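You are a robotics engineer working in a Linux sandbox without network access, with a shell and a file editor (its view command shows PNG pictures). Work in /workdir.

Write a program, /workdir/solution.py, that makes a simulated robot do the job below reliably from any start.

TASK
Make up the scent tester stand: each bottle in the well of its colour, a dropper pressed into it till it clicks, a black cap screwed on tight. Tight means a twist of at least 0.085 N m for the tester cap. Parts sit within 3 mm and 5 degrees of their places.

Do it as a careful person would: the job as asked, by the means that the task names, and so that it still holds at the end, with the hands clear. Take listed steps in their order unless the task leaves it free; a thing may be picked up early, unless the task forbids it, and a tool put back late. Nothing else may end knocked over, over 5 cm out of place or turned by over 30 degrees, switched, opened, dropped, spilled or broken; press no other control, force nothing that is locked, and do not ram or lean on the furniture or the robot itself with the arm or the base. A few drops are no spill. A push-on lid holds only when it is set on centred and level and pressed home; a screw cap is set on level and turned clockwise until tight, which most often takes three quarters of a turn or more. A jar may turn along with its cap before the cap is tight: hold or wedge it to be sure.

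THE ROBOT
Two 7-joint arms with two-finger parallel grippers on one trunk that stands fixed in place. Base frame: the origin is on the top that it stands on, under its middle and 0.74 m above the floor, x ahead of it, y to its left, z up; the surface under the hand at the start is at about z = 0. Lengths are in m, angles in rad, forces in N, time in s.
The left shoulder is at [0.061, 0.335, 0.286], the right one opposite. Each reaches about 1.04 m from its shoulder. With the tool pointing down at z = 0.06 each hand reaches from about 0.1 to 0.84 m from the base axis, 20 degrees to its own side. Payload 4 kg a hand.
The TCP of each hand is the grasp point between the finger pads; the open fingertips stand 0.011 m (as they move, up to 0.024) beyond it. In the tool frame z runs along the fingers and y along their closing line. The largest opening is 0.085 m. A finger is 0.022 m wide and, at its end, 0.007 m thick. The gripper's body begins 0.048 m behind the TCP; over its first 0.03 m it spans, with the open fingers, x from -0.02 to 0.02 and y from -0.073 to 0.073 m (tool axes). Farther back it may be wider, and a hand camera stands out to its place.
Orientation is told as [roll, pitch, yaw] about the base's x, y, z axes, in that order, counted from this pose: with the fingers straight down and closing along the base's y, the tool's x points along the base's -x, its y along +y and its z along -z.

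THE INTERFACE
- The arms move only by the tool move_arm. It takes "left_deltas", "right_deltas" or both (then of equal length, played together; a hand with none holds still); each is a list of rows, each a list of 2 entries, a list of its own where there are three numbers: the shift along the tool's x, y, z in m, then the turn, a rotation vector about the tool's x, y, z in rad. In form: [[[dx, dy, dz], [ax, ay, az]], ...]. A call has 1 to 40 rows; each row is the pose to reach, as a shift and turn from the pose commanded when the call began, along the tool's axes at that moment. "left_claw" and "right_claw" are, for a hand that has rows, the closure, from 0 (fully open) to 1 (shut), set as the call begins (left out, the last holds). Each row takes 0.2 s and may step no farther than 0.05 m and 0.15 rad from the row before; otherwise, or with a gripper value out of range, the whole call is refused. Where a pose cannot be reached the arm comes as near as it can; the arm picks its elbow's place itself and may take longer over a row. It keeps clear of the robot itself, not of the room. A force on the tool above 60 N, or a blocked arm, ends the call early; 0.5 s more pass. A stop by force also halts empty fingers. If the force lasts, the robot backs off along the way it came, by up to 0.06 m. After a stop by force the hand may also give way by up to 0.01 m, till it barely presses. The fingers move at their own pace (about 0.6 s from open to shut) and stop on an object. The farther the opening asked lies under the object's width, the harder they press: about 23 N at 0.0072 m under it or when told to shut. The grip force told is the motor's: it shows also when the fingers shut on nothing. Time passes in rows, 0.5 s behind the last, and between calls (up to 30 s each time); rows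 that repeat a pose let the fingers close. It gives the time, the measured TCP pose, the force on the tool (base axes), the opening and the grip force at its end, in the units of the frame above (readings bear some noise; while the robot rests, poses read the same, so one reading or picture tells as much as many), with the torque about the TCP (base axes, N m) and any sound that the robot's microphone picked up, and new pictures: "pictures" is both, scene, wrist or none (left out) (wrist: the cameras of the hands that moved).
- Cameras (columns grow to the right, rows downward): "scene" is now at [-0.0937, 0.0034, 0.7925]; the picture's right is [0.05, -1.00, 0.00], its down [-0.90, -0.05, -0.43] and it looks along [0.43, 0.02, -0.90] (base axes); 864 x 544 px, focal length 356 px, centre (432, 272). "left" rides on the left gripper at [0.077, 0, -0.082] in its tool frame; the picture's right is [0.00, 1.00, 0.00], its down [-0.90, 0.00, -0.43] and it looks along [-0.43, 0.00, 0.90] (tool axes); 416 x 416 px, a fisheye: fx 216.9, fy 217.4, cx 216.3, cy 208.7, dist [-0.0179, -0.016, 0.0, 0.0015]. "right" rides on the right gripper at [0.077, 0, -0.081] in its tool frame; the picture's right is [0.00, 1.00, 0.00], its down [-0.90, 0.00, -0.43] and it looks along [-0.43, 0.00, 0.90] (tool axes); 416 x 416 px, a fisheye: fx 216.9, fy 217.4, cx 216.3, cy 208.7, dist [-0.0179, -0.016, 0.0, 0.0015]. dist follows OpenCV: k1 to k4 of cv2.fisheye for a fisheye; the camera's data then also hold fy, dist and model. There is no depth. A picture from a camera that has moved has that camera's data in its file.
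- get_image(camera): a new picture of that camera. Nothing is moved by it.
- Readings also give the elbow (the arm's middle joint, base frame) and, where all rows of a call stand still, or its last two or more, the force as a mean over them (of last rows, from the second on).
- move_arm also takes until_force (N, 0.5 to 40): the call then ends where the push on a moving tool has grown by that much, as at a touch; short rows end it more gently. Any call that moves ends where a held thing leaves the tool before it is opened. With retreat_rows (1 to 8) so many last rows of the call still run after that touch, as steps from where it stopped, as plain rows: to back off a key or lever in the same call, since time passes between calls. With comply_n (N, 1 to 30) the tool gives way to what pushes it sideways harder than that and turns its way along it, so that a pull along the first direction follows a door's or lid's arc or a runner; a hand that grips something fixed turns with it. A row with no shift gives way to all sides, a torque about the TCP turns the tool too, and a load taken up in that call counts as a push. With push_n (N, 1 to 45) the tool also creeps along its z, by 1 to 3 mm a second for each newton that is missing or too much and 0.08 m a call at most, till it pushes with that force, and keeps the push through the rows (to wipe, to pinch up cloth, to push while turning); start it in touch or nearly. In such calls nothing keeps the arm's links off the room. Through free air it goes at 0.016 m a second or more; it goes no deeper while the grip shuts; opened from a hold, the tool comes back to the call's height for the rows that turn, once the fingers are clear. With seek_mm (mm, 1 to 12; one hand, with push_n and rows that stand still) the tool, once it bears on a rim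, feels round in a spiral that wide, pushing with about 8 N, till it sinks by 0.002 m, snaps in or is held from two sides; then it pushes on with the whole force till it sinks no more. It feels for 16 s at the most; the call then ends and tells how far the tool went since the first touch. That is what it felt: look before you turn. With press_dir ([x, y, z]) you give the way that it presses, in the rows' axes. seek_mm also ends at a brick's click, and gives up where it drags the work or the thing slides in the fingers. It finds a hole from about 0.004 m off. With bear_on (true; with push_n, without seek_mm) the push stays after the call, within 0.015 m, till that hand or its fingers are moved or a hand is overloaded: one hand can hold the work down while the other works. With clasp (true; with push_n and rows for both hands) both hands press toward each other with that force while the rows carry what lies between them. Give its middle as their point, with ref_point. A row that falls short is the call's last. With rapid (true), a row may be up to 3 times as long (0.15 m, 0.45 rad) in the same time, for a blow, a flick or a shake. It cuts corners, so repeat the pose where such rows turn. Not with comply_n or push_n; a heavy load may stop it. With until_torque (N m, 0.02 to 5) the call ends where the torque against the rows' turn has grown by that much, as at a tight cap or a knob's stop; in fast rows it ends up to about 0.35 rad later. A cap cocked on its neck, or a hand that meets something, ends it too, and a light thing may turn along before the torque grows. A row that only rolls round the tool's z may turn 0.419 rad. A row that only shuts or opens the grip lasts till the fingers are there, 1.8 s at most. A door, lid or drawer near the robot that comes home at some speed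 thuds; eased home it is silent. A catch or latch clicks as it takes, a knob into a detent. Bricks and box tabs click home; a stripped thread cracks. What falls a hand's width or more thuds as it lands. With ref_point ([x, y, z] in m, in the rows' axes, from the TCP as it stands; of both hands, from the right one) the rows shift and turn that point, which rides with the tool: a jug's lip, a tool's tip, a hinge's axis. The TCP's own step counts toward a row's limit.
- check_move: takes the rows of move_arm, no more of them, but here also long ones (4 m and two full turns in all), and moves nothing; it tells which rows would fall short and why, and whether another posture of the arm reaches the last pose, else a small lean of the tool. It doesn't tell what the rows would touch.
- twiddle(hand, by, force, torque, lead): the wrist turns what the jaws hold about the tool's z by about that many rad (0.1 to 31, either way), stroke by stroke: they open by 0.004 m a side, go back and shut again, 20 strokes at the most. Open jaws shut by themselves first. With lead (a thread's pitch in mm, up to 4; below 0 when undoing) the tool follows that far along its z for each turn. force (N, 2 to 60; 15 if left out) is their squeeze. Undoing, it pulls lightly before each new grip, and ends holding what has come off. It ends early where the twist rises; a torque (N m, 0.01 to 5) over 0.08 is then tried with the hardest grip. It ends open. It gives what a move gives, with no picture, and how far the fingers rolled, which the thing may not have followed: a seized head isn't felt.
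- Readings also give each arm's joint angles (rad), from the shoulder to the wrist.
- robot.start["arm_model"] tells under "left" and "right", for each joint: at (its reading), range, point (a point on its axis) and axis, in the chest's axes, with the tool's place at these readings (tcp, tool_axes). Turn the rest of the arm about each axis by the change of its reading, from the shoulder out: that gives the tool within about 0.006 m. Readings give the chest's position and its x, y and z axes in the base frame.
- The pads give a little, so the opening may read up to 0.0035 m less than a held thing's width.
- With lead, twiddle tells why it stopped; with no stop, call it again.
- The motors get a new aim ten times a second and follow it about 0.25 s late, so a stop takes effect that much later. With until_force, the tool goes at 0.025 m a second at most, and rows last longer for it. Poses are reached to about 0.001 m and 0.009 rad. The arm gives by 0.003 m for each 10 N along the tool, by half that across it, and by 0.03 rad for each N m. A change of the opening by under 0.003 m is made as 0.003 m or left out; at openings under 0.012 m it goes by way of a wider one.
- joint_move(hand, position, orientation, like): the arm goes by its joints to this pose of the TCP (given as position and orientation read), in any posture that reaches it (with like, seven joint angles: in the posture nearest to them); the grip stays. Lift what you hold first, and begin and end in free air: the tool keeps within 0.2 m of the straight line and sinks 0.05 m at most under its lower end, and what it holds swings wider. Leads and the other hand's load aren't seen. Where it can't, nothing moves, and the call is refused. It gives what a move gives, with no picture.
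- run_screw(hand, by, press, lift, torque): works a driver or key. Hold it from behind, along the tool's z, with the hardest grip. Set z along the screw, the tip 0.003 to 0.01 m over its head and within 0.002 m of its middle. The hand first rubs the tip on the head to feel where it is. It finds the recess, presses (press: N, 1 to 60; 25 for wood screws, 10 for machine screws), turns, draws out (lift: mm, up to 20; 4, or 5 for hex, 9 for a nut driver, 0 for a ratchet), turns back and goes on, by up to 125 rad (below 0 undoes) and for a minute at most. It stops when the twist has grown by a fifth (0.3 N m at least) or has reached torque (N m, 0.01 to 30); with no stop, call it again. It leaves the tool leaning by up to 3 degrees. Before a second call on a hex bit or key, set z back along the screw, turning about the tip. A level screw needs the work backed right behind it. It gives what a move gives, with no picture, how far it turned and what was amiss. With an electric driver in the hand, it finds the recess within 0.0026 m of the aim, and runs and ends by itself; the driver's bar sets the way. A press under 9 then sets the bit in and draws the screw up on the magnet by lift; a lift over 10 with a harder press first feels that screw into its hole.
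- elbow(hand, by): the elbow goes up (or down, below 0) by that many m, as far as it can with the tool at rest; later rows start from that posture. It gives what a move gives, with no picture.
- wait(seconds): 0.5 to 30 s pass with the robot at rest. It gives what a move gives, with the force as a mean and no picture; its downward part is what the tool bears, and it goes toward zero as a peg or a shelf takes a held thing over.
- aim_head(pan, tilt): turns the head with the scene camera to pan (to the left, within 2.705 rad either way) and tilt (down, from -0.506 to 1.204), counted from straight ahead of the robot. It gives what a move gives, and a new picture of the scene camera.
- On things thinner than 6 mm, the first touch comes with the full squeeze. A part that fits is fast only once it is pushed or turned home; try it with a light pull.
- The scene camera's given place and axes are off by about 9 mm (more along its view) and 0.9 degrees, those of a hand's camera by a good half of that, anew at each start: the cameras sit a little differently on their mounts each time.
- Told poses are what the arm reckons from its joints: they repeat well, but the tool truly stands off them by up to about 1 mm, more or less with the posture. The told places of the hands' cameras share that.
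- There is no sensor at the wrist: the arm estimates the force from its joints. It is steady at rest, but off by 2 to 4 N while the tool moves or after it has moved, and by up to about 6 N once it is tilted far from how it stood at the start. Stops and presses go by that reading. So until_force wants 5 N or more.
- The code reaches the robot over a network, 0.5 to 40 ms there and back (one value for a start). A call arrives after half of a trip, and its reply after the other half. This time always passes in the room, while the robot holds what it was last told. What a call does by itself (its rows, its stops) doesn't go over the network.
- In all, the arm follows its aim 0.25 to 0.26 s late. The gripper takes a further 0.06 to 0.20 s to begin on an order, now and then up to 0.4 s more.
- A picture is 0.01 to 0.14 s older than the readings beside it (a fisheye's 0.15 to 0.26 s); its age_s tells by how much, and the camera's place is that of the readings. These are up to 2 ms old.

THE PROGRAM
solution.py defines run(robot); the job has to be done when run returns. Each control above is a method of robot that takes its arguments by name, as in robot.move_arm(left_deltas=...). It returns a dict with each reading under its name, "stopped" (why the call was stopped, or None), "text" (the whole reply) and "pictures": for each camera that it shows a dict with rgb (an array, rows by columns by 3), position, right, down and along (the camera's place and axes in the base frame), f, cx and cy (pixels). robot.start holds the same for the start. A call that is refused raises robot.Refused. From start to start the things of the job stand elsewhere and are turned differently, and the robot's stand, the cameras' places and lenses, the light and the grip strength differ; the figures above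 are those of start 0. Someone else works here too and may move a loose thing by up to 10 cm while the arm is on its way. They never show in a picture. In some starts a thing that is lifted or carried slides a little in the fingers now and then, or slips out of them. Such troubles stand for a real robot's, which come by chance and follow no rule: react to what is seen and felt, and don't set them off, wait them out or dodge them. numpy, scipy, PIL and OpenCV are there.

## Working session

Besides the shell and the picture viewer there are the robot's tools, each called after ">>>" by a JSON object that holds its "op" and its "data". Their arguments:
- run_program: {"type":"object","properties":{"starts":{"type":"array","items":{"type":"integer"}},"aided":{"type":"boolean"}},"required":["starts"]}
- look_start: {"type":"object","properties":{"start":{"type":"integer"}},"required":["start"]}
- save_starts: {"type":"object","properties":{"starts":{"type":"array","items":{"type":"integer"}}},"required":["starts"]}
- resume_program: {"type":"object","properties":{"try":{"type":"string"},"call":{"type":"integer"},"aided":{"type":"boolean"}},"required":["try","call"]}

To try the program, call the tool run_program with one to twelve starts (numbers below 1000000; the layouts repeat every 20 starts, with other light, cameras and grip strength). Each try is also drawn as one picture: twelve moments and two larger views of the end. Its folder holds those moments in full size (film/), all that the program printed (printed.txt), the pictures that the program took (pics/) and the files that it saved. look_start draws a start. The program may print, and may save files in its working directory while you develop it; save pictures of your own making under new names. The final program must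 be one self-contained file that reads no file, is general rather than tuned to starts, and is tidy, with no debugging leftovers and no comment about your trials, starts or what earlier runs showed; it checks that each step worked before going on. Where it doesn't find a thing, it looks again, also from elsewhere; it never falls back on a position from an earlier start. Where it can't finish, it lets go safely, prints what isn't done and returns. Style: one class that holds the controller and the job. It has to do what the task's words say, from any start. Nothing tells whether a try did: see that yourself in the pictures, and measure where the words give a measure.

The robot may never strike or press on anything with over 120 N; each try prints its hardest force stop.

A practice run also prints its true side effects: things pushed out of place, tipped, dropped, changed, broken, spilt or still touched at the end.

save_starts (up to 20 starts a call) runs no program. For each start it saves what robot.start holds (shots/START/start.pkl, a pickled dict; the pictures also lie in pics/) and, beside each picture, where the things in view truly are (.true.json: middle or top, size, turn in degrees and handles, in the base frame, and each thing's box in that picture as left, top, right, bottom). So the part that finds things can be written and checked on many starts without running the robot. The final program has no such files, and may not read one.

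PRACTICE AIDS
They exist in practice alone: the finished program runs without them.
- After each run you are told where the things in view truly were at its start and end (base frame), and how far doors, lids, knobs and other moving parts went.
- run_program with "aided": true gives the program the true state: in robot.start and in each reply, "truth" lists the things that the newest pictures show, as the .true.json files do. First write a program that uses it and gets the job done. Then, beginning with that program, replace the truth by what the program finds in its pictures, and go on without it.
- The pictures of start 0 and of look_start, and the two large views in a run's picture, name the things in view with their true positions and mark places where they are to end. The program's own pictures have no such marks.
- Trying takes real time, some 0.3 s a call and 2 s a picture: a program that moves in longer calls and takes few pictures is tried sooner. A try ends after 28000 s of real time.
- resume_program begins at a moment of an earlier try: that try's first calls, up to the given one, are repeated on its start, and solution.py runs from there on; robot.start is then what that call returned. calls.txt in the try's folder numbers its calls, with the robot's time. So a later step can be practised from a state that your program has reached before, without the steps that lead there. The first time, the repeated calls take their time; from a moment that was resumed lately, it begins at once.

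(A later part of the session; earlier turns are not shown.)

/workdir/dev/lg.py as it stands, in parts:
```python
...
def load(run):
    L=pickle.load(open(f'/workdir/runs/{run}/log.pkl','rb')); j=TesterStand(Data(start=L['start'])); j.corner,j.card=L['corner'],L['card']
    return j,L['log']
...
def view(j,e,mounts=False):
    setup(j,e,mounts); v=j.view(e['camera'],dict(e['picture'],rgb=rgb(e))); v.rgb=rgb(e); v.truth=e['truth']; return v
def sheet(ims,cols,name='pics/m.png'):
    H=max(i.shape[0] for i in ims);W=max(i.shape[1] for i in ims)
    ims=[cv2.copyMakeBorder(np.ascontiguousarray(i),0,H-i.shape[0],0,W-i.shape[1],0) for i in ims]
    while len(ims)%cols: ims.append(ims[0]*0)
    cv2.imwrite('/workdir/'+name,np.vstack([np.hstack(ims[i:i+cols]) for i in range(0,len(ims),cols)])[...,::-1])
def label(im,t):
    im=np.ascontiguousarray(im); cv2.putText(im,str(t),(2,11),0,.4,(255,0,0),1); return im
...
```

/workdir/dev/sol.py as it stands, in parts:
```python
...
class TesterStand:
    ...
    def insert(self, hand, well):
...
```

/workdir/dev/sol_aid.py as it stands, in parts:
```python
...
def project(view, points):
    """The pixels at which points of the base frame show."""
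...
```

```bash
cd /workdir && cat src/e_plan.py src/f_job.py
```

```text
    # Planning

    def doubt(self, hand, pose):
        """The cost of a pose like one that has failed before."""
        return sum(hand == tried and np.abs(pose - before).max() < 0.04 for tried, before in self.failed)

    @staticmethod
    def squeeze(poses, opening, blocks):
        """The cost of how closely the hand passes the obstacles on its way down."""
        way = [shift(height * Z) @ poses[-1] for height in (0, 0.012, 0.03, 0.06)] + [poses[0]]
        gap = min(gaps(placed(way, finger_balls(opening)), blocks).min(),
                  gaps(placed(way, body_balls(opening)), blocks).min() - 0.003)
        return 50 * max(0.012 - gap, 0) if gap > 0.0005 else np.inf

    @staticmethod
    def sunk(tool, bite, opening, width):
        """The tool pushed on till its tips are a bite past its origin or near the table; else None."""
        tool = tool @ shift((bite - tip_reach(width)) * Z)
        back = max(0.0015 - lowest_tip(tool, (opening, width)), 0) / -tool[2, 2]
        return tool @ shift(-back * Z) if bite - back > 0.0025 else None

    def plain_grips(self, thing):
        """Grips round the thing's middle, from any side and at any lean."""
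        part, upright = PARTS[thing.kind], is_upright(thing.pose)
        anchor = thing.pose[:3, 3] + (0.009 * Z if upright and thing.kind == 'bottle' else 0)
        yaw = heading(thing.pose[:3, 0 if upright else 2])
        for quarter, lean in product(range(4), (0, 0.26, -0.26, 0.52, -0.52, 0.73, -0.73)):
            width = 2 * part.half[0 if upright or quarter % 2 == 0 else 2]
            tool = shift(anchor) @ turn((yaw + quarter * np.pi / 2) * Z) @ DOWN @ turn(lean * Y)
            for spare, cost in ((0.022, 0), (0.01, 0.25)):
                pose = self.sunk(tool @ shift(0.009 * np.sin(lean) * X), part.bite, width + spare, width)
                if pose is not None and width + spare < WIDEST:
                    yield Data(tool=pose, offset=inv(pose) @ thing.pose, opening=width + spare, width=width,
                               cost=cost + 0.9 * abs(lean), passable=False)

    def foot_grips(self, thing):
        """Grips across the foot of a lying thing that leave its head free for the other hand."""
        part = PARTS[thing.kind]
        taker = hand_balls(part.openings[0])
        for flip, pitch in product((0, np.pi), (0, 0.22, -0.18, 0.44, 0.66)):
            local = (shift((part.edge - 0.005 * abs(np.tan(pitch))) * Z) @ ACROSS @ turn(pitch * Y)
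                     @ shift(-0.011 * X) @ turn(flip * Z))
            meeting = inv(local @ shift((part.bite - tip_reach(part.foot_width)) * Z)) @ inv(shift(part.reach * Z) @ ALONG)
            if gaps(placed([meeting], taker), ball_blocks(body_balls(part.foot_width))).min() < 0.002:
                continue
            for roll, opening in product((0,) if thing.kind == 'bottle' else (0, 0.2, -0.2), part.openings):
                rolled = thing.pose @ turn(roll * Z)
                pose = self.sunk(rolled @ local, part.bite, opening, part.foot_width)
                if pose is not None:
                    cost = 0.9 * abs(pitch) + 1.6 * abs(roll) + 0.25 * (opening < part.openings[0]) + 0.03 * flip
                    yield Data(tool=pose, offset=inv(pose) @ rolled, opening=opening, width=part.foot_width,
                               cost=cost, passable=True)

    def open_wells(self, thing):
        """The wells that are ready for this thing."""
        ready = [well for well, level in enumerate(self.level) if level == KINDS.index(thing.kind)]
        return [well for well in ready if thing.kind != 'bottle' or well == thing.well]

    def insertion_poses(self, kind, offset, well, spin):
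        return approach(self.seat(well, PARTS[kind].seat) @ turn(spin * Z) @ inv(offset), 0.034)

    def insertion(self, hand, kind, offset, wells):
        """The best way for a hand to set what it holds into one of the wells, or None."""
        best = None
        count = 4 if kind == 'bottle' else 12
        for well in wells:
            blocks = self.clutter(but_well=well)
            for spin in np.arange(count) * 2 * np.pi / count:
                poses = self.insertion_poses(kind, offset, well, spin)
                run = self.stations(hand, poses)
                if run is None:
                    continue
                run.well, run.spin = well, spin
                run.cost += self.squeeze(poses, PARTS[kind].head_width + 0.01, blocks) + self.doubt(hand, poses[-1])
                run.cost += 0.1 * abs(run.postures[-1, 6] + SIDE[hand] * (kind == 'cap'))
                if run.cost < (best.cost if best else np.inf):
                    best = run
        return best

    def takers(self, thing, known):
        """For each hand, the well to which it had best take this thing when it is handed it."""
        wells = self.open_wells(thing)
        offset = shift(PARTS[thing.kind].reach * Z) @ ALONG
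        for hand, well in product(HANDS, wells):
            if (hand, well) not in known:
                known[hand, well] = self.insertion(hand, thing.kind, offset, [well])
        return {hand: min((Data(well=well, cost=known[hand, well].cost - (known[OTHER[hand], well] is None))
                           for well in wells if known[hand, well]), key=lambda way: way.cost, default=None)
                for hand in HANDS}

    def choose(self, things):
        """The best plan to bring one of the things to its well, or at least to a better place."""
        known, plans = {}, []
        for thing in things:
            upright = is_upright(thing.pose)
            takers = self.takers(thing, known)
            if not any(takers.values()) and thing.kind != 'bottle':
                continue
            blocks = self.clutter(but_thing=thing)
            grips = list(self.plain_grips(thing)) + ([] if upright else list(self.foot_grips(thing)))
            best = None
            for grip in sorted(grips, key=lambda grip: grip.cost + 4 * (not upright and not grip.passable)):
                direct = grip.passable or (upright and thing.kind == 'bottle')
                if best and best.cost < grip.cost + 4 * (not direct) - 1:
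                    break
                poses = approach(grip.tool, 0.048 if upright else 0.033)
                cost = grip.cost + self.squeeze(poses, grip.opening, blocks)
                for run in (self.stations(hand, poses) for hand in HANDS if cost < np.inf):
                    if run is None:
                        continue
                    if grip.passable:
                        goal = takers[OTHER[run.hand]]
                    else:
                        goal = direct and self.insertion(run.hand, thing.kind, grip.offset, self.open_wells(thing))
                    total = cost + run.cost + self.doubt(run.hand, grip.tool) + (goal.cost if goal else 5)
                    if best is None or total < best.cost:
                        best = Data(thing=thing, grip=grip, run=run, cost=total, well=goal.well if goal else None)
            plans += [best] if best else []
        if not plans:
            raise RuntimeError(f'there is no free grip on any {things[0].kind}')
        return min(plans, key=lambda plan: plan.cost)

    def meeting(self, giver):
        """Runs for both hands to pass a thing in the air, over a free part of the table."""
        held, taker = self.held[giver], OTHER[giver]
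        part, blocks, best = PARTS[held.kind], self.clutter(), None
        rise = np.pi / 4 - np.arcsin(held.offset[2, 2]) / 2
        for x, y, yaw in product((0.32, 0.39), (0, -0.08, 0.08), (0, 0.35, -0.35)):
            pose = flat(x, y, yaw + SIDE[taker] * np.pi / 2, 0.165) @ turn((np.pi / 2 - rise) * Y)
            give = pose @ inv(held.offset)
            giving = self.stations(giver, [give, give @ shift(-0.07 * Z)])
            below = gaps(np.array([x, y, 0.02, 0]), blocks)
            for flip in (0, np.pi) if giving else ():
                offset = shift(part.reach * Z) @ turn(flip * Z) @ ALONG
                take = pose @ inv(offset)
                taking = self.stations(taker, [take @ shift(-0.06 * Z), take])
                if taking is None or gaps(placed([give, take], body_balls(0.045)), blocks).min() < 0.015:
                    continue
                cost = (giving.cost + taking.cost + 0.3 * abs(yaw) + 4 * max(0.06 - below, 0)
                        + self.doubt(giver, give) + self.doubt(taker, take))
                if best is None or cost < best.cost:
                    best = Data(giving=giving, taking=taking, offset=offset, cost=cost)
        if best is None:
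            raise RuntimeError('the hands find no place to meet')
        return best

    def resting_place(self, hand):
        """A run that lays the held thing on a free spot in reach of both hands; a bottle upright if it can be."""
        held = self.held[hand]
        part, blocks, best = PARTS[held.kind], self.clutter(), None
        axis = held.offset[:3, 2]
        angle = np.arctan2(axis[0], -axis[2])
        if abs(axis[1]) > 0.7:
            lean = 0.0
        elif held.kind == 'bottle' and abs(angle) < 0.85:
            lean = angle
        else:
            lean = min((angle + np.pi / 2, angle - np.pi / 2, angle - 1.5 * np.pi, angle + 1.5 * np.pi),
                       key=lambda value: abs(value - 0.05))
        tool = DOWN @ turn(np.clip(lean, -0.75, 0.95) * Y)
        pose = tool @ held.offset
        slope = abs(pose[2, 2])
        lowest = min(pose[2, 3] - slope * part.half[2] - np.sqrt(max(1 - slope ** 2, 0)) * part.half[0],
                     lowest_tip(tool, (held.width,)))
        tool = shift(np.r_[-pose[:2, 3], 0.001 - lowest]) @ tool
        spots = [(x, y) for x, y in product(np.arange(0.2, 0.5, 0.03), np.arange(-0.27, 0.28, 0.03))
                 if all(0.26 < norm(arm.shoulder[:2] - (x, y)) < 0.67 for arm in self.arms.values())]
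        room = gaps(np.c_[spots, np.tile((0.01, 0), (len(spots), 1))], blocks)
        for index, yaw in product(np.argsort(-room)[:6], np.arange(8) * np.pi / 4):
            poses = approach(flat(*spots[index], yaw) @ tool, 0.02)
            run = self.stations(hand, poses)
            if run is not None:
                run.cost += self.squeeze(poses, held.width + 0.015, blocks) - 10 * min(room[index], 0.08)
                run.cost += self.doubt(hand, poses[-1])
                best = run if run.cost < (best.cost if best else np.inf) else best
        if best is None:
            raise RuntimeError(f'there is no free spot for the {held.kind}')
        return best

    def viewpoint(self, target, height, hands=HANDS, roll=None):
        """A run to where a hand's camera looks down on the target, with the wrist near a given roll."""
        blocks, best = self.room(), None
        for hand, yaw in product(hands, np.arange(12) * np.pi / 6):
            tool = flat(*target, yaw, height) @ DOWN @ shift(-0.04 * X)
            offset = tool[:2, 3] - self.arms[hand].shoulder[:2]
            for nearest in (0.22, 0.3):
                change = np.clip(norm(offset), nearest, 0.62) - norm(offset)
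                pose = shift(np.r_[unit(offset) * change, 0]) @ tool
                run = self.stations(hand, [pose])
                if run is None or gaps(placed([pose], body_balls(WIDEST)), blocks).min() < 0.025:
                    continue
                run.cost += 8 * abs(change) + (0 if roll is None else abs(run.postures[0, 6] - roll))
                best = run if best is None or run.cost < best.cost else best
        return best

    # The job

    def attempt(self, run, meeting=False):
        """Travels to a run, which counts as failed until it has been carried out."""
        self.trying = (run.hand, run.poses[-1])
        self.travel(run, meeting)

    def is_at(self, run, index):
        offset, rotation = between(self.pose(run.hand), run.poses[index])
        return (norm(offset) < (0.015 if index else 0.04) and norm(rotation) < 0.3
                and self.can_reach(run.hand, *run.poses[index:]))

    def candidates(self, kind):
        """The known things of a kind that a well is waiting for; searches if there are none."""
        for searching in (False, True):
            if searching:
                self.survey(kind)
            things = [thing for thing in self.things if thing.kind == kind and self.open_wells(thing)]
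            if things:
                return things
        raise RuntimeError(f'no {kind} was found')

    def close_in(self, kind):
        """Brings a hand over a thing, looking from high and from low; gives the plan for it."""
        plan = self.choose(self.candidates(kind))
        for _ in range(6):
            hand, thing = plan.run.hand, plan.thing
            self.attempt(plan.run)
            self.set_opening(hand, plan.grip.opening)
            self.map_table(self.look(hand))
            for index in (0, 1):
                if not any(thing is other for other in self.candidates(kind)):
                    plan = self.choose(self.candidates(kind))
                    break
                plan = self.choose([thing])
                if plan.run.hand != hand or not self.is_at(plan.run, index):
                    self.failed.append(self.trying) if index == 0 and not self.can_reach(hand, self.trying[1]) else None
                    break
                self.trying = (hand, plan.grip.tool)
                self.set_opening(hand, plan.grip.opening)
                self.reach(hand, *plan.run.poses[index:2])
                if index:
                    return plan
                self.examine(thing, self.look(hand))
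        raise RuntimeError(f'no hand got over a {kind}')

    def pick(self, plan):
        hand, grip, thing = plan.run.hand, plan.grip, plan.thing
        self.reach(hand, grip.tool, until_force=10)
        width = self.set_opening(hand, 0)
        if abs(width - grip.width) > (0.0012 if grip.passable and thing.kind == 'dropper' else 0.005):
            self.set_opening(hand, max(grip.opening, width + 0.006))
            self.forget(thing)
            raise RuntimeError(f'the grip on the {thing.kind} is {width * 1000:.1f} mm wide')
        self.forget(thing)
        self.held[hand] = Data(kind=thing.kind, well=thing.well, offset=grip.offset, width=width)
        self.reach(hand, plan.run.poses[0])
        self.check_held(hand, [self.look(hand)])

    def set_down(self, hand):
        held = self.held[hand]
        run = self.resting_place(hand)
        self.attempt(run)
        self.reach(hand, run.poses[1])
        self.glide(hand, run.poses[2], until_force=7)
        self.let_go(hand, held.width + 0.015)
        self.reach(hand, run.poses[0])
        self.map_table(self.look(hand))

    def hand_over(self, giver):
        """Passes the held thing to the other hand, which takes it by its head."""
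        taker, held = OTHER[giver], self.held[giver]
        part, meeting = PARTS[held.kind], self.meeting(giver)
        self.attempt(meeting.giving)
        self.attempt(meeting.taking, meeting=True)
        self.set_opening(taker, part.openings[0])
        self.check_held(giver, [self.look(giver), self.look(taker)])
        goal = self.pose(giver) @ held.offset @ inv(meeting.offset)
        for back in (0, 0.003):
            self.reach(taker, goal @ shift(-0.02 * Z))
            self.reach(taker, goal @ shift(-back * Z), until_force=10)
            width = self.set_opening(taker, 0)
            if abs(width - part.head_width) < 0.002:
                break
            self.set_opening(taker, part.openings[0])
        else:
            self.reach(taker, meeting.taking.poses[0])
            raise RuntimeError(f'the {taker} hand got no proper hold on the {held.kind}')
        self.held[taker] = Data(kind=held.kind, well=held.well, offset=meeting.offset, width=width)
        self.let_go(giver, part.openings[0])
        self.reach(giver, meeting.giving.poses[1])
        self.check_held(taker, [self.look(taker), self.look(giver)])

    def line_up(self, hand, well):
        """Holds the thing just above its place, as freshly seen; gives the pose at which it is in."""
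        held = self.held[hand]
        for _ in range(3):
            run = self.insertion(hand, held.kind, held.offset, [well])
            if run is None:
                break
            self.attempt(run)
            for index in (0, 1):
                view = self.look(hand)
                self.refit_stand(view)
                self.check_held(hand, [view])
                run.poses = self.insertion_poses(held.kind, held.offset, well, run.spin)
                if not self.is_at(run, index):
                    self.failed.append(self.trying)
                    break
                self.reach(hand, *run.poses[index:2])
            else:
                return run.poses[2]
        raise RuntimeError(f'the {hand} hand cannot get over well {well + 1}')

    def lower(self, hand, goal, slack):
        """Lowers the thing into its place, feeling for it if need be; tells whether it went in."""
        self.glide(hand, shift(-0.006 * Z) @ goal, until_force=7)
        if self.pose(hand)[2, 3] - goal[2, 3] > slack:
            self.press(hand, 10, seek_mm=4, press_dir=(-goal[2, :3]).tolist())
        return self.pose(hand)[2, 3] - goal[2, 3] < slack

    def seat_bottle(self, hand, goal):
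        return self.lower(hand, goal, 0.006)

    def seat_dropper(self, hand, goal):
        self.sounds = ''
        if self.lower(hand, goal, 0.0045):
            for force in (18, 24, 32):
                if 'snap' not in self.sounds:
                    self.press(hand, force, rows=8)
        return 'snap' in self.sounds

    def free_roll(self, hand, well, way):
        """How far the hand can roll one way over a well, up to a stroke's half."""
        pose, blocks = self.pose(hand), self.clutter(but_well=well) + self.arm_blocks(OTHER[hand])
        for angle in np.arange(0.1, 2.05, 0.1):
            if (gaps(placed([pose @ turn(way * angle * Z)], body_balls(0.04)), blocks).min() < 0.004
                    or abs(self.posture(hand)[6] + SIDE[hand] * way * angle) > 2.5):
                break
        return angle - 0.1

    def roll(self, hand, angle, **options):
        rows = [[[0, 0, 0], [0, 0, float(step)]] for step in np.linspace(0, angle, int(abs(angle) / 0.35) + 2)[1:]]
        self.command('move_arm', **{hand + '_deltas': rows}, **options)

    def screw_cap(self, hand, well):
        """Turns the cap on, stroke by stroke, until it has run down its thread and is tight."""
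        start = self.pose(hand)
        ahead = self.free_roll(hand, well, 1)
        self.press(hand, 5, rows=3)
        self.roll(hand, ahead, push_n=5)
        self.let_go(hand, PARTS['cap'].head_width + 0.01)
        tight = 0
        for _ in range(16):
            back = self.free_roll(hand, well, -1)
            self.roll(hand, -back)
            reply = self.command('twiddle', hand=hand, by=max(self.free_roll(hand, well, 1), 0.5),
                                 force=20, torque=CAP_TORQUE, lead=3.0)
            tight = tight + 1 if 'torque asked' in reply['text'] else 0
            if tight == 2:
                return start[2, 3] - self.pose(hand)[2, 3] > 0.001
        return False

    def insert(self, hand, well):
        kind = self.held[hand].kind
        for _ in range(3):
            goal = self.line_up(hand, well)
            if kind == 'cap':
                done = self.lower(hand, goal, 0.005)
            else:
                done = self.seat_bottle(hand, goal) if kind == 'bottle' else self.seat_dropper(hand, goal)
            if done:
                break
            self.rise(hand)
        else:
            raise RuntimeError(f'the {kind} does not go into its place at well {well + 1}')
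        if kind == 'cap' and not self.screw_cap(hand, well):
            print(f'The cap at well {well + 1} did not get tight.')
        self.let_go(hand, PARTS[kind].head_width + 0.01)
        self.level[well] += 1
        self.rise(hand)
        self.confirm(well, self.look(hand))

    def mount(self, kind):
        """Brings one thing of a kind to its place, or to a spot from where that can be done."""
        plan = self.close_in(kind)
        self.pick(plan)
        hand = plan.run.hand
        if plan.well is None:
            return self.set_down(hand)
        if plan.grip.passable:
            self.hand_over(hand)
            hand = OTHER[hand]
        self.insert(hand, plan.well)

    def clear_hands(self):
        """Puts down what the hands hold and draws them up."""
        for hand in HANDS:
            if self.held[hand] is None and self.width(hand) < 0.02:
                self.set_opening(hand, 0.028)
            self.rise(hand)
        for hand in HANDS:
            if self.held[hand] is not None:
                self.set_down(hand)

    def persist(self, step, done, tries):
        """Repeats a step until it is done, starting afresh after each setback."""
        for _ in range(tries):
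            if done():
                break
            self.trying = None
            try:
                self.clear_hands()
                step()
            except (RuntimeError, self.robot.Refused) as setback:
                print(f'Setback at {self.state["t"]:.0f} s: {setback}')
                self.failed += [self.trying] if self.trying else []
        return done()

    def work(self):
        if self.persist(self.get_bearings, lambda: self.tags is not None, 3):
            for level, kind in enumerate(KINDS):
                self.persist(lambda: self.mount(kind), lambda: level not in self.level, 16)
        self.persist(self.finish, lambda: self.finished, 3)
        for well, level in enumerate(self.level):
            if level < len(KINDS):
                print(f'Not done: well {well + 1} lacks its {", ".join(KINDS[level:])}.')

    def finish(self):
        for hand in HANDS:
            self.park(hand)
        self.finished = True


def run(robot):
    TesterStand(robot).work()
```

```bash
cd /workdir && cat dev/log.py dev/aid.py dev/lg.py dev/build.sh; cat dev/cal.py | head -120
```

```text
import pickle, sys, traceback, time
NAMES = ['jasmine', 'orange', 'apple', 'peony', 'sandalwood']


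class Logged(TesterStand):
    """dev only: logs views and calls"""
    def __init__(self, robot):
        super().__init__(robot)
        self.log, self.calls, self.truth = [], [], robot.start.get('truth')
        self.out = open('trace.txt', 'w')

    def say(self, *a):
        print(f'{self.state["t"]:7.1f}', *a, file=self.out, flush=True)

    def command(self, control, **k):
        t0 = self.state['t']
        try:
            return super().command(control, **k)
        finally:
            o = self.state
            if control != 'wait':
                hand = k.get('hand') or ('left' if 'left_deltas' in k else 'right')
                extra = [l for l in o.get('text', '').split('\n') if not l.startswith(('left', 'right', 'chest', 'head', 't:', 'truth', 'picture')) and len(l) < 250]
                dq = '' if 'like' not in k else 'dq %.2f' % np.abs(np.array(k['like']) - self.posture(hand)).max()
                f = sys._getframe(1); names = []
                while f and len(names) < 4:
                    names.append(f.f_code.co_name); f = f.f_back
                self.say('  ', '<'.join(names[:3]), hand[0], 'dt %.1f' % (o['t'] - t0), np.round(o[hand + '_position'], 4).tolist(), 'w', o[hand + '_grip_width'],
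                         'F', o[hand + '_contact_force'], 'q', np.round(self.posture(hand), 2).tolist(), dq,
                         {a: b for a, b in k.items() if a in ('by', 'until_force', 'push_n', 'seek_mm')} or '', extra or '')

    def look(self, camera):
        self.command('wait', seconds=0.5)
        o = self.robot.get_image(camera=camera)
        self.truth = o.get('truth')
        view = self.view(camera, o['pictures'][camera])
        f = sys._getframe(1)
        view.truth, view.index = self.truth, len(self.log)
        self.log.append(dict(camera=camera, tag=f.f_code.co_name, up=f.f_back.f_code.co_name, truth=self.truth,
                             picture={k: v for k, v in o['pictures'][camera].items() if k != 'rgb'},
                             png=cv2.imencode('.png', o['pictures'][camera]['rgb'])[1].tobytes(),
                             state={k: v for k, v in self.state.items() if k not in ('pictures', 'truth', 'text')},
                             held={h: v and dict(vars(v)) for h, v in self.held.items()}, level=list(self.level),
                             things=[(t.kind, t.well, t.pose.copy()) for t in self.things], stand=self.stand, board=self.board,
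                             mounts={k: v.copy() for k, v in self.mounts.items()}, trying=self.trying))
        self.say('LOOK', len(self.log) - 1, camera, f.f_code.co_name)
        for hand in HANDS:
            held = self.held[hand]
            if held and self.truth:
                want = self.pose(hand) @ held.offset
                near = min(self.truth, key=lambda t: norm(np.array(t['centre']) - want[:3, 3]))
                err = self.pose(hand)[:3, :3].T @ (np.array(near['centre']) - want[:3, 3]) * 1000
                if norm(err) < 40:
                    tilt = np.degrees(np.arccos(np.clip(want[2, 2], -1, 1)))
                    self.say('HELD', hand, held.kind, 'err', err.round(1).tolist(), 'tilt', round(tilt), near['tilt'], 'SLID' if norm(err) > 2.5 else '')
        return view

    def choose(self, things):
        plan = super().choose(things)
        g = plan.grip
        self.say('PLAN', plan.thing.kind, plan.thing.pose[:3, 3].round(3).tolist(), plan.run.hand, 'well', plan.well, 'cost %.2f' % plan.cost,
                 'lean %.0f' % np.degrees(np.arccos(min(1, -g.tool[2, 2]))), 'open', round(g.opening, 3), 'pass', g.passable, 'off', g.offset[:3, 3].round(4).tolist())
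        return plan

    def persist(self, step, done, tries):
        def traced():
            try:
                step()
            except Exception as e:
                self.say('SETBACK', repr(e), [f.name for f in traceback.extract_tb(e.__traceback__)][2:])
                raise
        return super().persist(traced, done, tries)

    def work(self):
        try:
            super().work()
        finally:
            pickle.dump(dict(log=self.log, start={k: v for k, v in self.robot.start.items() if k != 'pictures'}, corner=self.corner, card=self.card), open('log.pkl', 'wb'))
            print('END t', self.state['t'], 'level', self.level, 'pics', len(self.log))


def run(robot):
    Logged(robot).work()


class Aided(Logged):
    """dev only: truth in place of sight"""
    def true(self, view, word):
        return [t for t in (view.truth or []) if word in t['name']]

    def take_fixtures(self, view):
        for t in self.true(view, 'stand'):
            self.stand = flat(*t['centre'][:2], np.radians(t['yaw']))
        for t in self.true(view, 'board'):
            self.board = flat(*t['centre'][:2], np.radians(t['yaw']))

    def find_stand(self, views):
        for view in views:
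            self.take_fixtures(view)

    def calibrate(self, hand, views):
        self.find_stand(views)

    def read_tags(self):
        self.tags = True

    def refit_stand(self, view):
        self.take_fixtures(view)

    def check_held(self, hand, views):
        pass

    def confirm(self, well, view):
        pass

    def examine(self, thing, view):
        self.map_table(view)

    def let_go(self, hand, opening):
        held = self.held[hand]
        if held is not None:
            self.dropped = self.pose(hand) @ held.offset
        super().let_go(hand, opening)

    def map_table(self, view):
        self.take_fixtures(view)
        for t in view.truth or []:
            name, c = t['name'], np.array(t['centre'])
            kind = 'cap' if 'cap' in name else 'dropper' if 'insert' in name else 'bottle' if name.split()[0] in NAMES else None
            if kind is None or c[2] > 0.043:
                continue
            well = NAMES.index(name.split()[0]) if kind == 'bottle' else None
            old = [o for o in self.things if o.kind == kind and (o.well == well if kind == 'bottle' else norm(o.pose[:3, 3] - c) < 0.012)]
            yaw = np.radians(t['yaw']) + np.pi * (kind == 'cap')
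            if kind != 'bottle' and old:
                yaw = heading(old[0].pose[:3, 2])
            elif hasattr(self, 'dropped') and norm(self.dropped[:3, 3] - c) < 0.02 and kind != 'bottle':
                yaw = heading(self.dropped[:3, 2])
            pose = upright_pose(kind, *c[:2], yaw) if c[2] > PARTS[kind].lying[0] + 0.003 else lying_pose(kind, *c[:2], yaw)
            if old:
                if norm(old[0].pose[:3, 3] - c) > 0.004:
                    self.say('MOVED', name, old[0].pose[:3, 3].round(3), c)
                old[0].pose = pose
            else:
                self.things.append(Data(kind=kind, well=well, pose=pose))
                self.say('NEW', t)
        for thing in list(self.things):
            if norm(thing.pose[:2, 3] - view.pose[:2, 3]) < 0.13 and not any(norm(np.array(t['centre']) - thing.pose[:3, 3]) < 0.013 for t in view.truth):
                self.say('GONE', thing.kind, thing.pose[:3, 3].round(3))
                self.forget(thing)


def run(robot):
    Aided(robot).work()
import sys,pickle,glob; sys.path.insert(0,'/workdir/dev')
from sol import *
def load(run):
    L=pickle.load(open(f'/workdir/runs/{run}/log.pkl','rb')); j=TesterStand(Data(start=L['start'])); j.corner,j.card=L['corner'],L['card']
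    return j,L['log']
def rgb(e): return cv2.imdecode(np.frombuffer(e['png'],np.uint8),1)
def setup(j,e,mounts=False):
    j.state=e['state']; j.held={h:v and Data(**v) for h,v in e['held'].items()}; j.level=list(e['level'])
    if mounts: j.mounts={k:v.copy() for k,v in e['mounts'].items()}
def view(j,e,mounts=False):
    setup(j,e,mounts); v=j.view(e['camera'],dict(e['picture'],rgb=rgb(e))); v.rgb=rgb(e); v.truth=e['truth']; return v
def sheet(ims,cols,name='pics/m.png'):
    H=max(i.shape[0] for i in ims);W=max(i.shape[1] for i in ims)
    ims=[cv2.copyMakeBorder(np.ascontiguousarray(i),0,H-i.shape[0],0,W-i.shape[1],0) for i in ims]
    while len(ims)%cols: ims.append(ims[0]*0)
    cv2.imwrite('/workdir/'+name,np.vstack([np.hstack(ims[i:i+cols]) for i in range(0,len(ims),cols)])[...,::-1])
def label(im,t):
    im=np.ascontiguousarray(im); cv2.putText(im,str(t),(2,11),0,.4,(255,0,0),1); return im
if __name__=='__main__':
    j,L=load(sys.argv[1]); sheet([label(rgb(L[int(i)]),f"{i} {L[int(i)]['tag']}") for i in sys.argv[2:]],4)
#!/bin/bash
# build.sh out [addon...]
cd /workdir; out=$1; shift
cat src/a_head.py src/b_optics.py src/c_motion.py src/d_vision.py src/e_plan.py src/f_job.py "$@" > $out
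python3 -m py_compile $out
import sys; sys.path.insert(0,'/workdir/dev')
from cam import *
from scipy.optimize import least_squares
R0=np.diag([-1.,1,-1])
def tool(l):
    h=l['cam'];o=l['o']; return np.array(o[h+'_position']),Rot.from_euler('xyz',o[h+'_orientation']).as_matrix()@R0
def seg(a,b,n,trim=0.1):
    t=np.linspace(trim,1-trim,n)[:,None]; a=np.array(a,float);b=np.array(b,float)
    return a+(b-a)*t, np.tile((b-a)/np.linalg.norm(b-a),(n,1))
def edges(img,uv,n,rng):
    s=np.arange(-rng-1,rng+1.01,0.25); t=np.c_[-n[:,1],n[:,0]]
    pr=0
    for k in(-1,0,1):
        g=(uv+k*t)[:,None]+s[None,:,None]*n[:,None]
        pr=pr+cv2.remap(img,g[...,0].astype('f'),g[...,1].astype('f'),cv2.INTER_CUBIC)/3
    d=np.linalg.norm(pr[:,6:]-pr[:,:-6],axis=-1); s=s[3:-3]
    i=np.clip(d.argmax(1),1,len(s)-2); r=np.arange(len(i))
    a,b,c=d[r,i-1],d[r,i],d[r,i+1]
    return s[i]+0.25*np.clip(0.5*(a-c)/np.minimum(a-2*b+c,-1e-6),-1,1),b
def stand_model(g):
    pitch,lw,lh,ly,L,W,z=g
    S=[]
    for k in range(5):
        x=(k-2)*pitch; c=[[x-lw/2,ly-lh/2,z],[x+lw/2,ly-lh/2,z],[x+lw/2,ly+lh/2,z],[x-lw/2,ly+lh/2,z]]
        for i in range(4): S.append(seg(c[i],c[(i+1)%4],8 if i%2==0 else 4,0.12))
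    c=[[-L/2,-W/2,0.03],[L/2,-W/2,0.03],[L/2,W/2,0.03],[-L/2,W/2,0.03]]
    for i in range(4): S.append(seg(c[i],c[(i+1)%4],30 if i%2==0 else 10,0.05))
    return np.vstack([s[0] for s in S]),np.vstack([s[1] for s in S])
def Rz(a): return Rot.from_rotvec([0,0,a]).as_matrix()
def calib(L,st,freeg=False,intr=False,verbose=True):
    g0=np.array([.056,.048,.020,-.026,.296,.08,.03]); x=np.zeros(3+12+7+6)
    x[:3]=[st['centre'][0],st['centre'][1],np.radians(st['yaw'])]; x[15:22]=g0
    def cam(l,x):
        h=l['cam']=='right'; c=Cam(l['pic'],x[3+6*h:9+6*h]); c.f=c.f*(1+x[22+3*h]); c.c=c.c+100*x[23+3*h:25+3*h]; return c
    def world(x):
        P,T=stand_model(x[15:22]); R=Rz(x[2]); return P@R.T+[x[0],x[1],0],T@R.T
    for rng in (12,8,5,3,2,1.5):
        P,T=world(x); M=[]
        for l in L:
            c=cam(l,x); uv=c.proj(P); t=c.proj(P+T*1e-3)-uv; t/=np.linalg.norm(t,axis=1)[:,None]; n=np.c_[t[:,1],-t[:,0]]
            ok=(np.linalg.norm(uv-c.c,axis=1)<195)&(uv[:,1]<255)
            outer=np.arange(len(P))>=120; out=np.cross(T,[0,0,1.]); sil=((c.o-P)*out).sum(1)<0
            ok&=~outer|sil
            if rng>4: ok&=outer|(np.arange(len(P))%24>=8)
            off,stg=edges(l['pic']['rgb'].astype('f'),uv,n,rng); ok&=stg>15
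            M.append((ok,(uv+off[:,None]*n)[ok],n[ok]))
        def res(x,pr=True):
            P,T=world(x); r=[((cam(l,x).proj(P[ok])-m)*n).sum(1) for l,(ok,m,n) in zip(L,M)]
            if not pr: return r
            sg=np.array([1e-5,1,1,1,1,1,1e-5])*(1e-2 if freeg and rng<4 else 1e-5); sg[[0,6]]=1e-6
            return np.concatenate(r+[x[3:15]/np.tile([.01]*3+[.02]*3,2)*0.2,(x[15:22]-g0)/sg*.2,x[22:]/(0.02 if intr and rng<4 else 1e-6)*.2])
        x=least_squares(res,x,loss='soft_l1',f_scale=0.4,x_scale=1e-3,max_nfev=15).x
    if verbose:
        np.set_printoptions(precision=2,suppress=True,linewidth=150)
        print('stand',x[:2]*1e3,np.degrees(x[2]),st['centre'],st['yaw']); print('L',x[3:9]*1e3,'R',x[9:15]*1e3); print('g',x[15:22]*1e3,'intr',x[22:]*100)
        print([(len(r),round(float(np.median(np.abs(r))),2)) for r in res(x,False) if len(r)])
    return x
if __name__=='__main__':
    out={}
    for s in (0,8,17):
        L=pickle.load(open(f'/workdir/runs/005_start{s}/log.pkl','rb'))
        st=[t for t in pickle.load(open(f'/workdir/runs/005_start{s}/log.pkl','rb'))[2]['truth'] if 'stand' in t['name']][0]
        V=L[0:6]+L[11:17]
        out[s]=calib(V,st,True); calib(V,st,True,True)
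    pickle.dump(out,open('/workdir/dev/cal.pkl','wb'))
```

```bash
cd /workdir && dev/build.sh dev/sol.py && python3 dev/lg.py 011_start0 0 1 2 3 4 5 6 7 8 9 10 11 && python3 - <<'E'
import sys; sys.path.insert(0,'dev')
from lg import *
for r in ('011_start0','011_start1','011_start15','011_start19'):
    j,L=load(r); from collections import Counter
    print(r,len(L),Counter((e['tag'],e['up']) for e in L))
print(L[0]['truth'][:3]); print({k:v for k,v in L[0]['picture'].items()})
E
```

```text
011_start0 112 Counter({('close_in', 'mount'): 46, ('line_up', 'insert'): 18, ('hand_over', 'mount'): 16, ('look_at', 'get_bearings'): 14, ('pick', 'mount'): 9, ('insert', 'mount'): 9})
011_start1 78 Counter({('close_in', 'mount'): 42, ('look_at', 'get_bearings'): 14, ('line_up', 'insert'): 10, ('pick', 'mount'): 6, ('insert', 'mount'): 5, ('set_down', 'mount'): 1})
011_start15 89 Counter({('close_in', 'mount'): 49, ('look_at', 'get_bearings'): 14, ('line_up', 'insert'): 10, ('pick', 'mount'): 6, ('insert', 'mount'): 5, ('hand_over', 'mount'): 4, ('set_down', 'clear_hands'): 1})
011_start19 76 Counter({('close_in', 'mount'): 42, ('look_at', 'get_bearings'): 14, ('line_up', 'insert'): 10, ('pick', 'mount'): 5, ('insert', 'mount'): 5})
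[{'name': 'tester stand', 'centre': [0.258, -0.045, 0.015], 'size': [0.296, 0.08, 0.03], 'yaw': 176.0, 'tilt': 0, 'foot_top_z': [0.0, 0.03]}, {'name': 'jasmine tester', 'centre': [0.249, 0.481, 0.037], 'size': [0.03, 0.03, 0.074], 'yaw': 29.0, 'tilt': 0, 'foot_top_z': [0.0, 0.074]}, {'name': 'orange tester', 'centre': [0.391, 0.112, 0.037], 'size': [0.03, 0.03, 0.074], 'yaw': 176.0, 'tilt': 0, 'foot_top_z': [0.0, 0.074]}]
{'position': array([0.4011, 0.3782, 0.331 ]), 'right': array([-0.8658,  0.5004, -0.0044]), 'down': array([0.4499, 0.7821, 0.4311]), 'along': array([ 0.2191,  0.3713, -0.9023]), 'f': 216.9, 'cx': 216.3, 'cy': 208.7, 'fy': 217.4, 'dist': array([-0.0179, -0.016 ,  0.    ,  0.0015]), 'model': 'fisheye', 'age_s': 0.203}
```

View /workdir/pics/m.png

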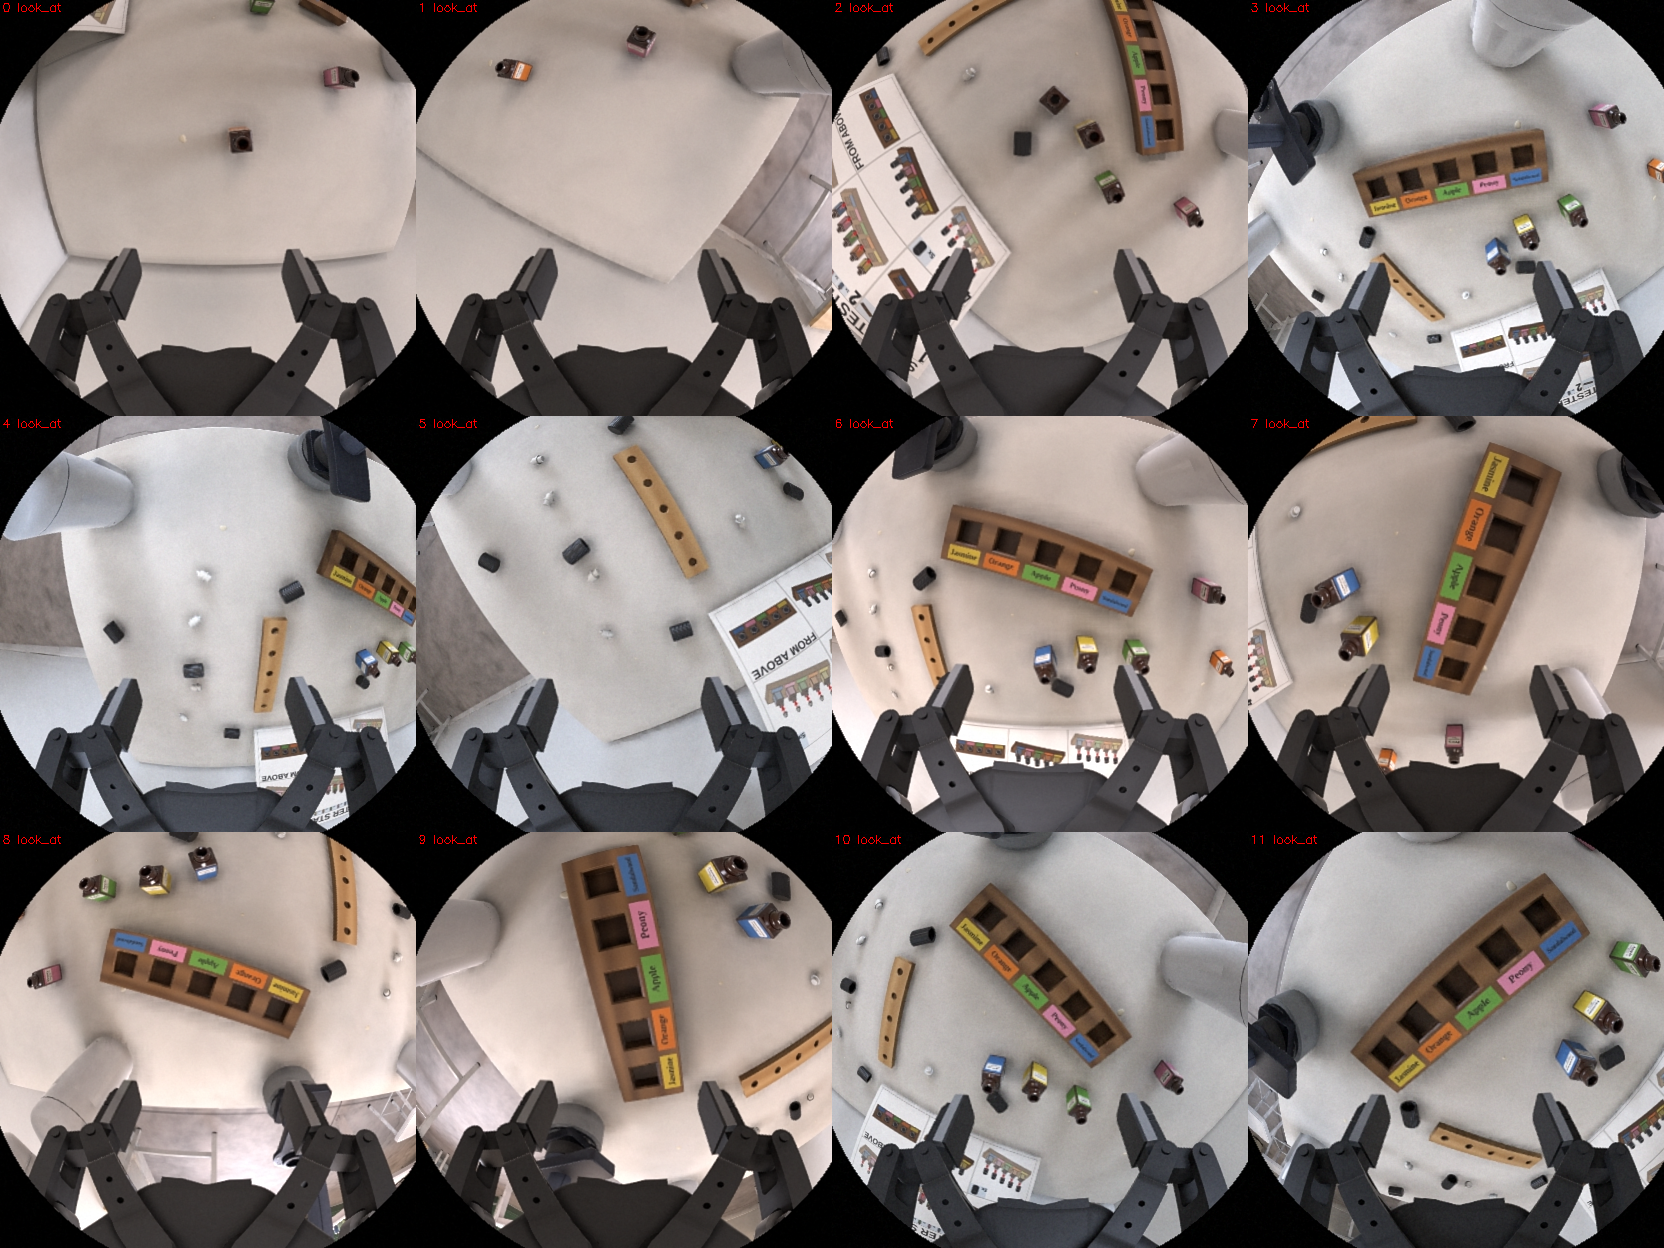

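```bash
cd /workdir && cat > dev/ov.py <<'E'
from lg import *
j,L=load(sys.argv[1]); ims=[]
for i in sys.argv[2:]:
    e=L[int(i)]; v=view(j,e); im=cv2.resize(v.rgb,None,fx=2,fy=2,interpolation=cv2.INTER_CUBIC)
    for t in e['truth']:
        u=project(v,np.array(t['centre']))*2; cv2.circle(im,tuple(np.int32(u)),2,(255,0,0),-1); cv2.putText(im,t['name'][:14],tuple(np.int32(u+8)),0,.4,(0,0,255),1)
    ims.append(label(im,i))
sheet(ims,2)
E
cd dev && python3 ov.py 011_start0 1 2 && python3 - <<'E'
from lg import *
j,L=load('011_start0')
for t in L[2]['truth']: print(t)
E
```

```text
{'name': 'tester stand', 'centre': [0.199, 0.154, 0.015], 'size': [0.296, 0.08, 0.03], 'yaw': 72.0, 'tilt': 0, 'foot_top_z': [0.0, 0.03]}
{'name': 'jasmine tester', 'centre': [0.344, 0.215, 0.037], 'size': [0.03, 0.03, 0.074], 'yaw': 87.0, 'tilt': 0, 'foot_top_z': [0.0, 0.074]}
{'name': 'orange tester', 'centre': [0.385, 0.534, 0.037], 'size': [0.03, 0.03, 0.074], 'yaw': -83.0, 'tilt': 0, 'foot_top_z': [0.0, 0.074]}
{'name': 'apple tester', 'centre': [0.351, 0.302, 0.037], 'size': [0.03, 0.03, 0.074], 'yaw': 179.0, 'tilt': 0, 'foot_top_z': [0.0, 0.074]}
{'name': 'peony tester', 'centre': [0.231, 0.422, 0.037], 'size': [0.03, 0.03, 0.074], 'yaw': 94.0, 'tilt': 0, 'foot_top_z': [0.0, 0.074]}
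{'name': 'sandalwood tester', 'centre': [0.363, 0.152, 0.037], 'size': [0.03, 0.03, 0.074], 'yaw': 107.0, 'tilt': 0, 'foot_top_z': [0.0, 0.074]}
{'name': 'dropper insert', 'centre': [0.197, -0.182, 0.007], 'size': [0.017, 0.017, 0.024], 'yaw': -173.0, 'tilt': 102, 'foot_top_z': [-0.005, 0.02]}
{'name': 'tester cap', 'centre': [0.369, -0.206, 0.013], 'size': [0.026, 0.026, 0.035], 'yaw': 95.0, 'tilt': 90, 'foot_top_z': [0.0, 0.026]}
{'name': 'dropper insert', 'centre': [0.449, 0.041, 0.008], 'size': [0.017, 0.017, 0.024], 'yaw': 9.0, 'tilt': 103, 'foot_top_z': [-0.003, 0.019]}
{'name': 'tester cap', 'centre': [0.222, -0.044, 0.013], 'size': [0.026, 0.026, 0.035], 'yaw': 119.0, 'tilt': 90, 'foot_top_z': [0.0, 0.026]}
{'name': 'dropper insert', 'centre': [0.415, -0.206, 0.008], 'size': [0.017, 0.017, 0.024], 'yaw': -78.0, 'tilt': 103, 'foot_top_z': [-0.003, 0.019]}
{'name': 'tester cap', 'centre': [0.434, 0.182, 0.013], 'size': [0.026, 0.026, 0.035], 'yaw': 57.0, 'tilt': 90, 'foot_top_z': [0.0, 0.026]}
{'name': 'dropper insert', 'centre': [0.507, -0.242, 0.007], 'size': [0.017, 0.017, 0.024], 'yaw': -85.0, 'tilt': 102, 'foot_top_z': [-0.005, 0.02]}
{'name': 'tester cap', 'centre': [0.288, -0.346, 0.013], 'size': [0.026, 0.026, 0.035], 'yaw': -150.0, 'tilt': 90, 'foot_top_z': [0.0, 0.026]}
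{'name': 'dropper insert', 'centre': [0.271, -0.197, 0.008], 'size': [0.017, 0.017, 0.024], 'yaw': 128.0, 'tilt': 103, 'foot_top_z': [-0.003, 0.019]}
{'name': 'tester cap', 'centre': [0.565, -0.131, 0.013], 'size': [0.026, 0.026, 0.035], 'yaw': 80.0, 'tilt': 90, 'foot_top_z': [0.0, 0.026]}
```

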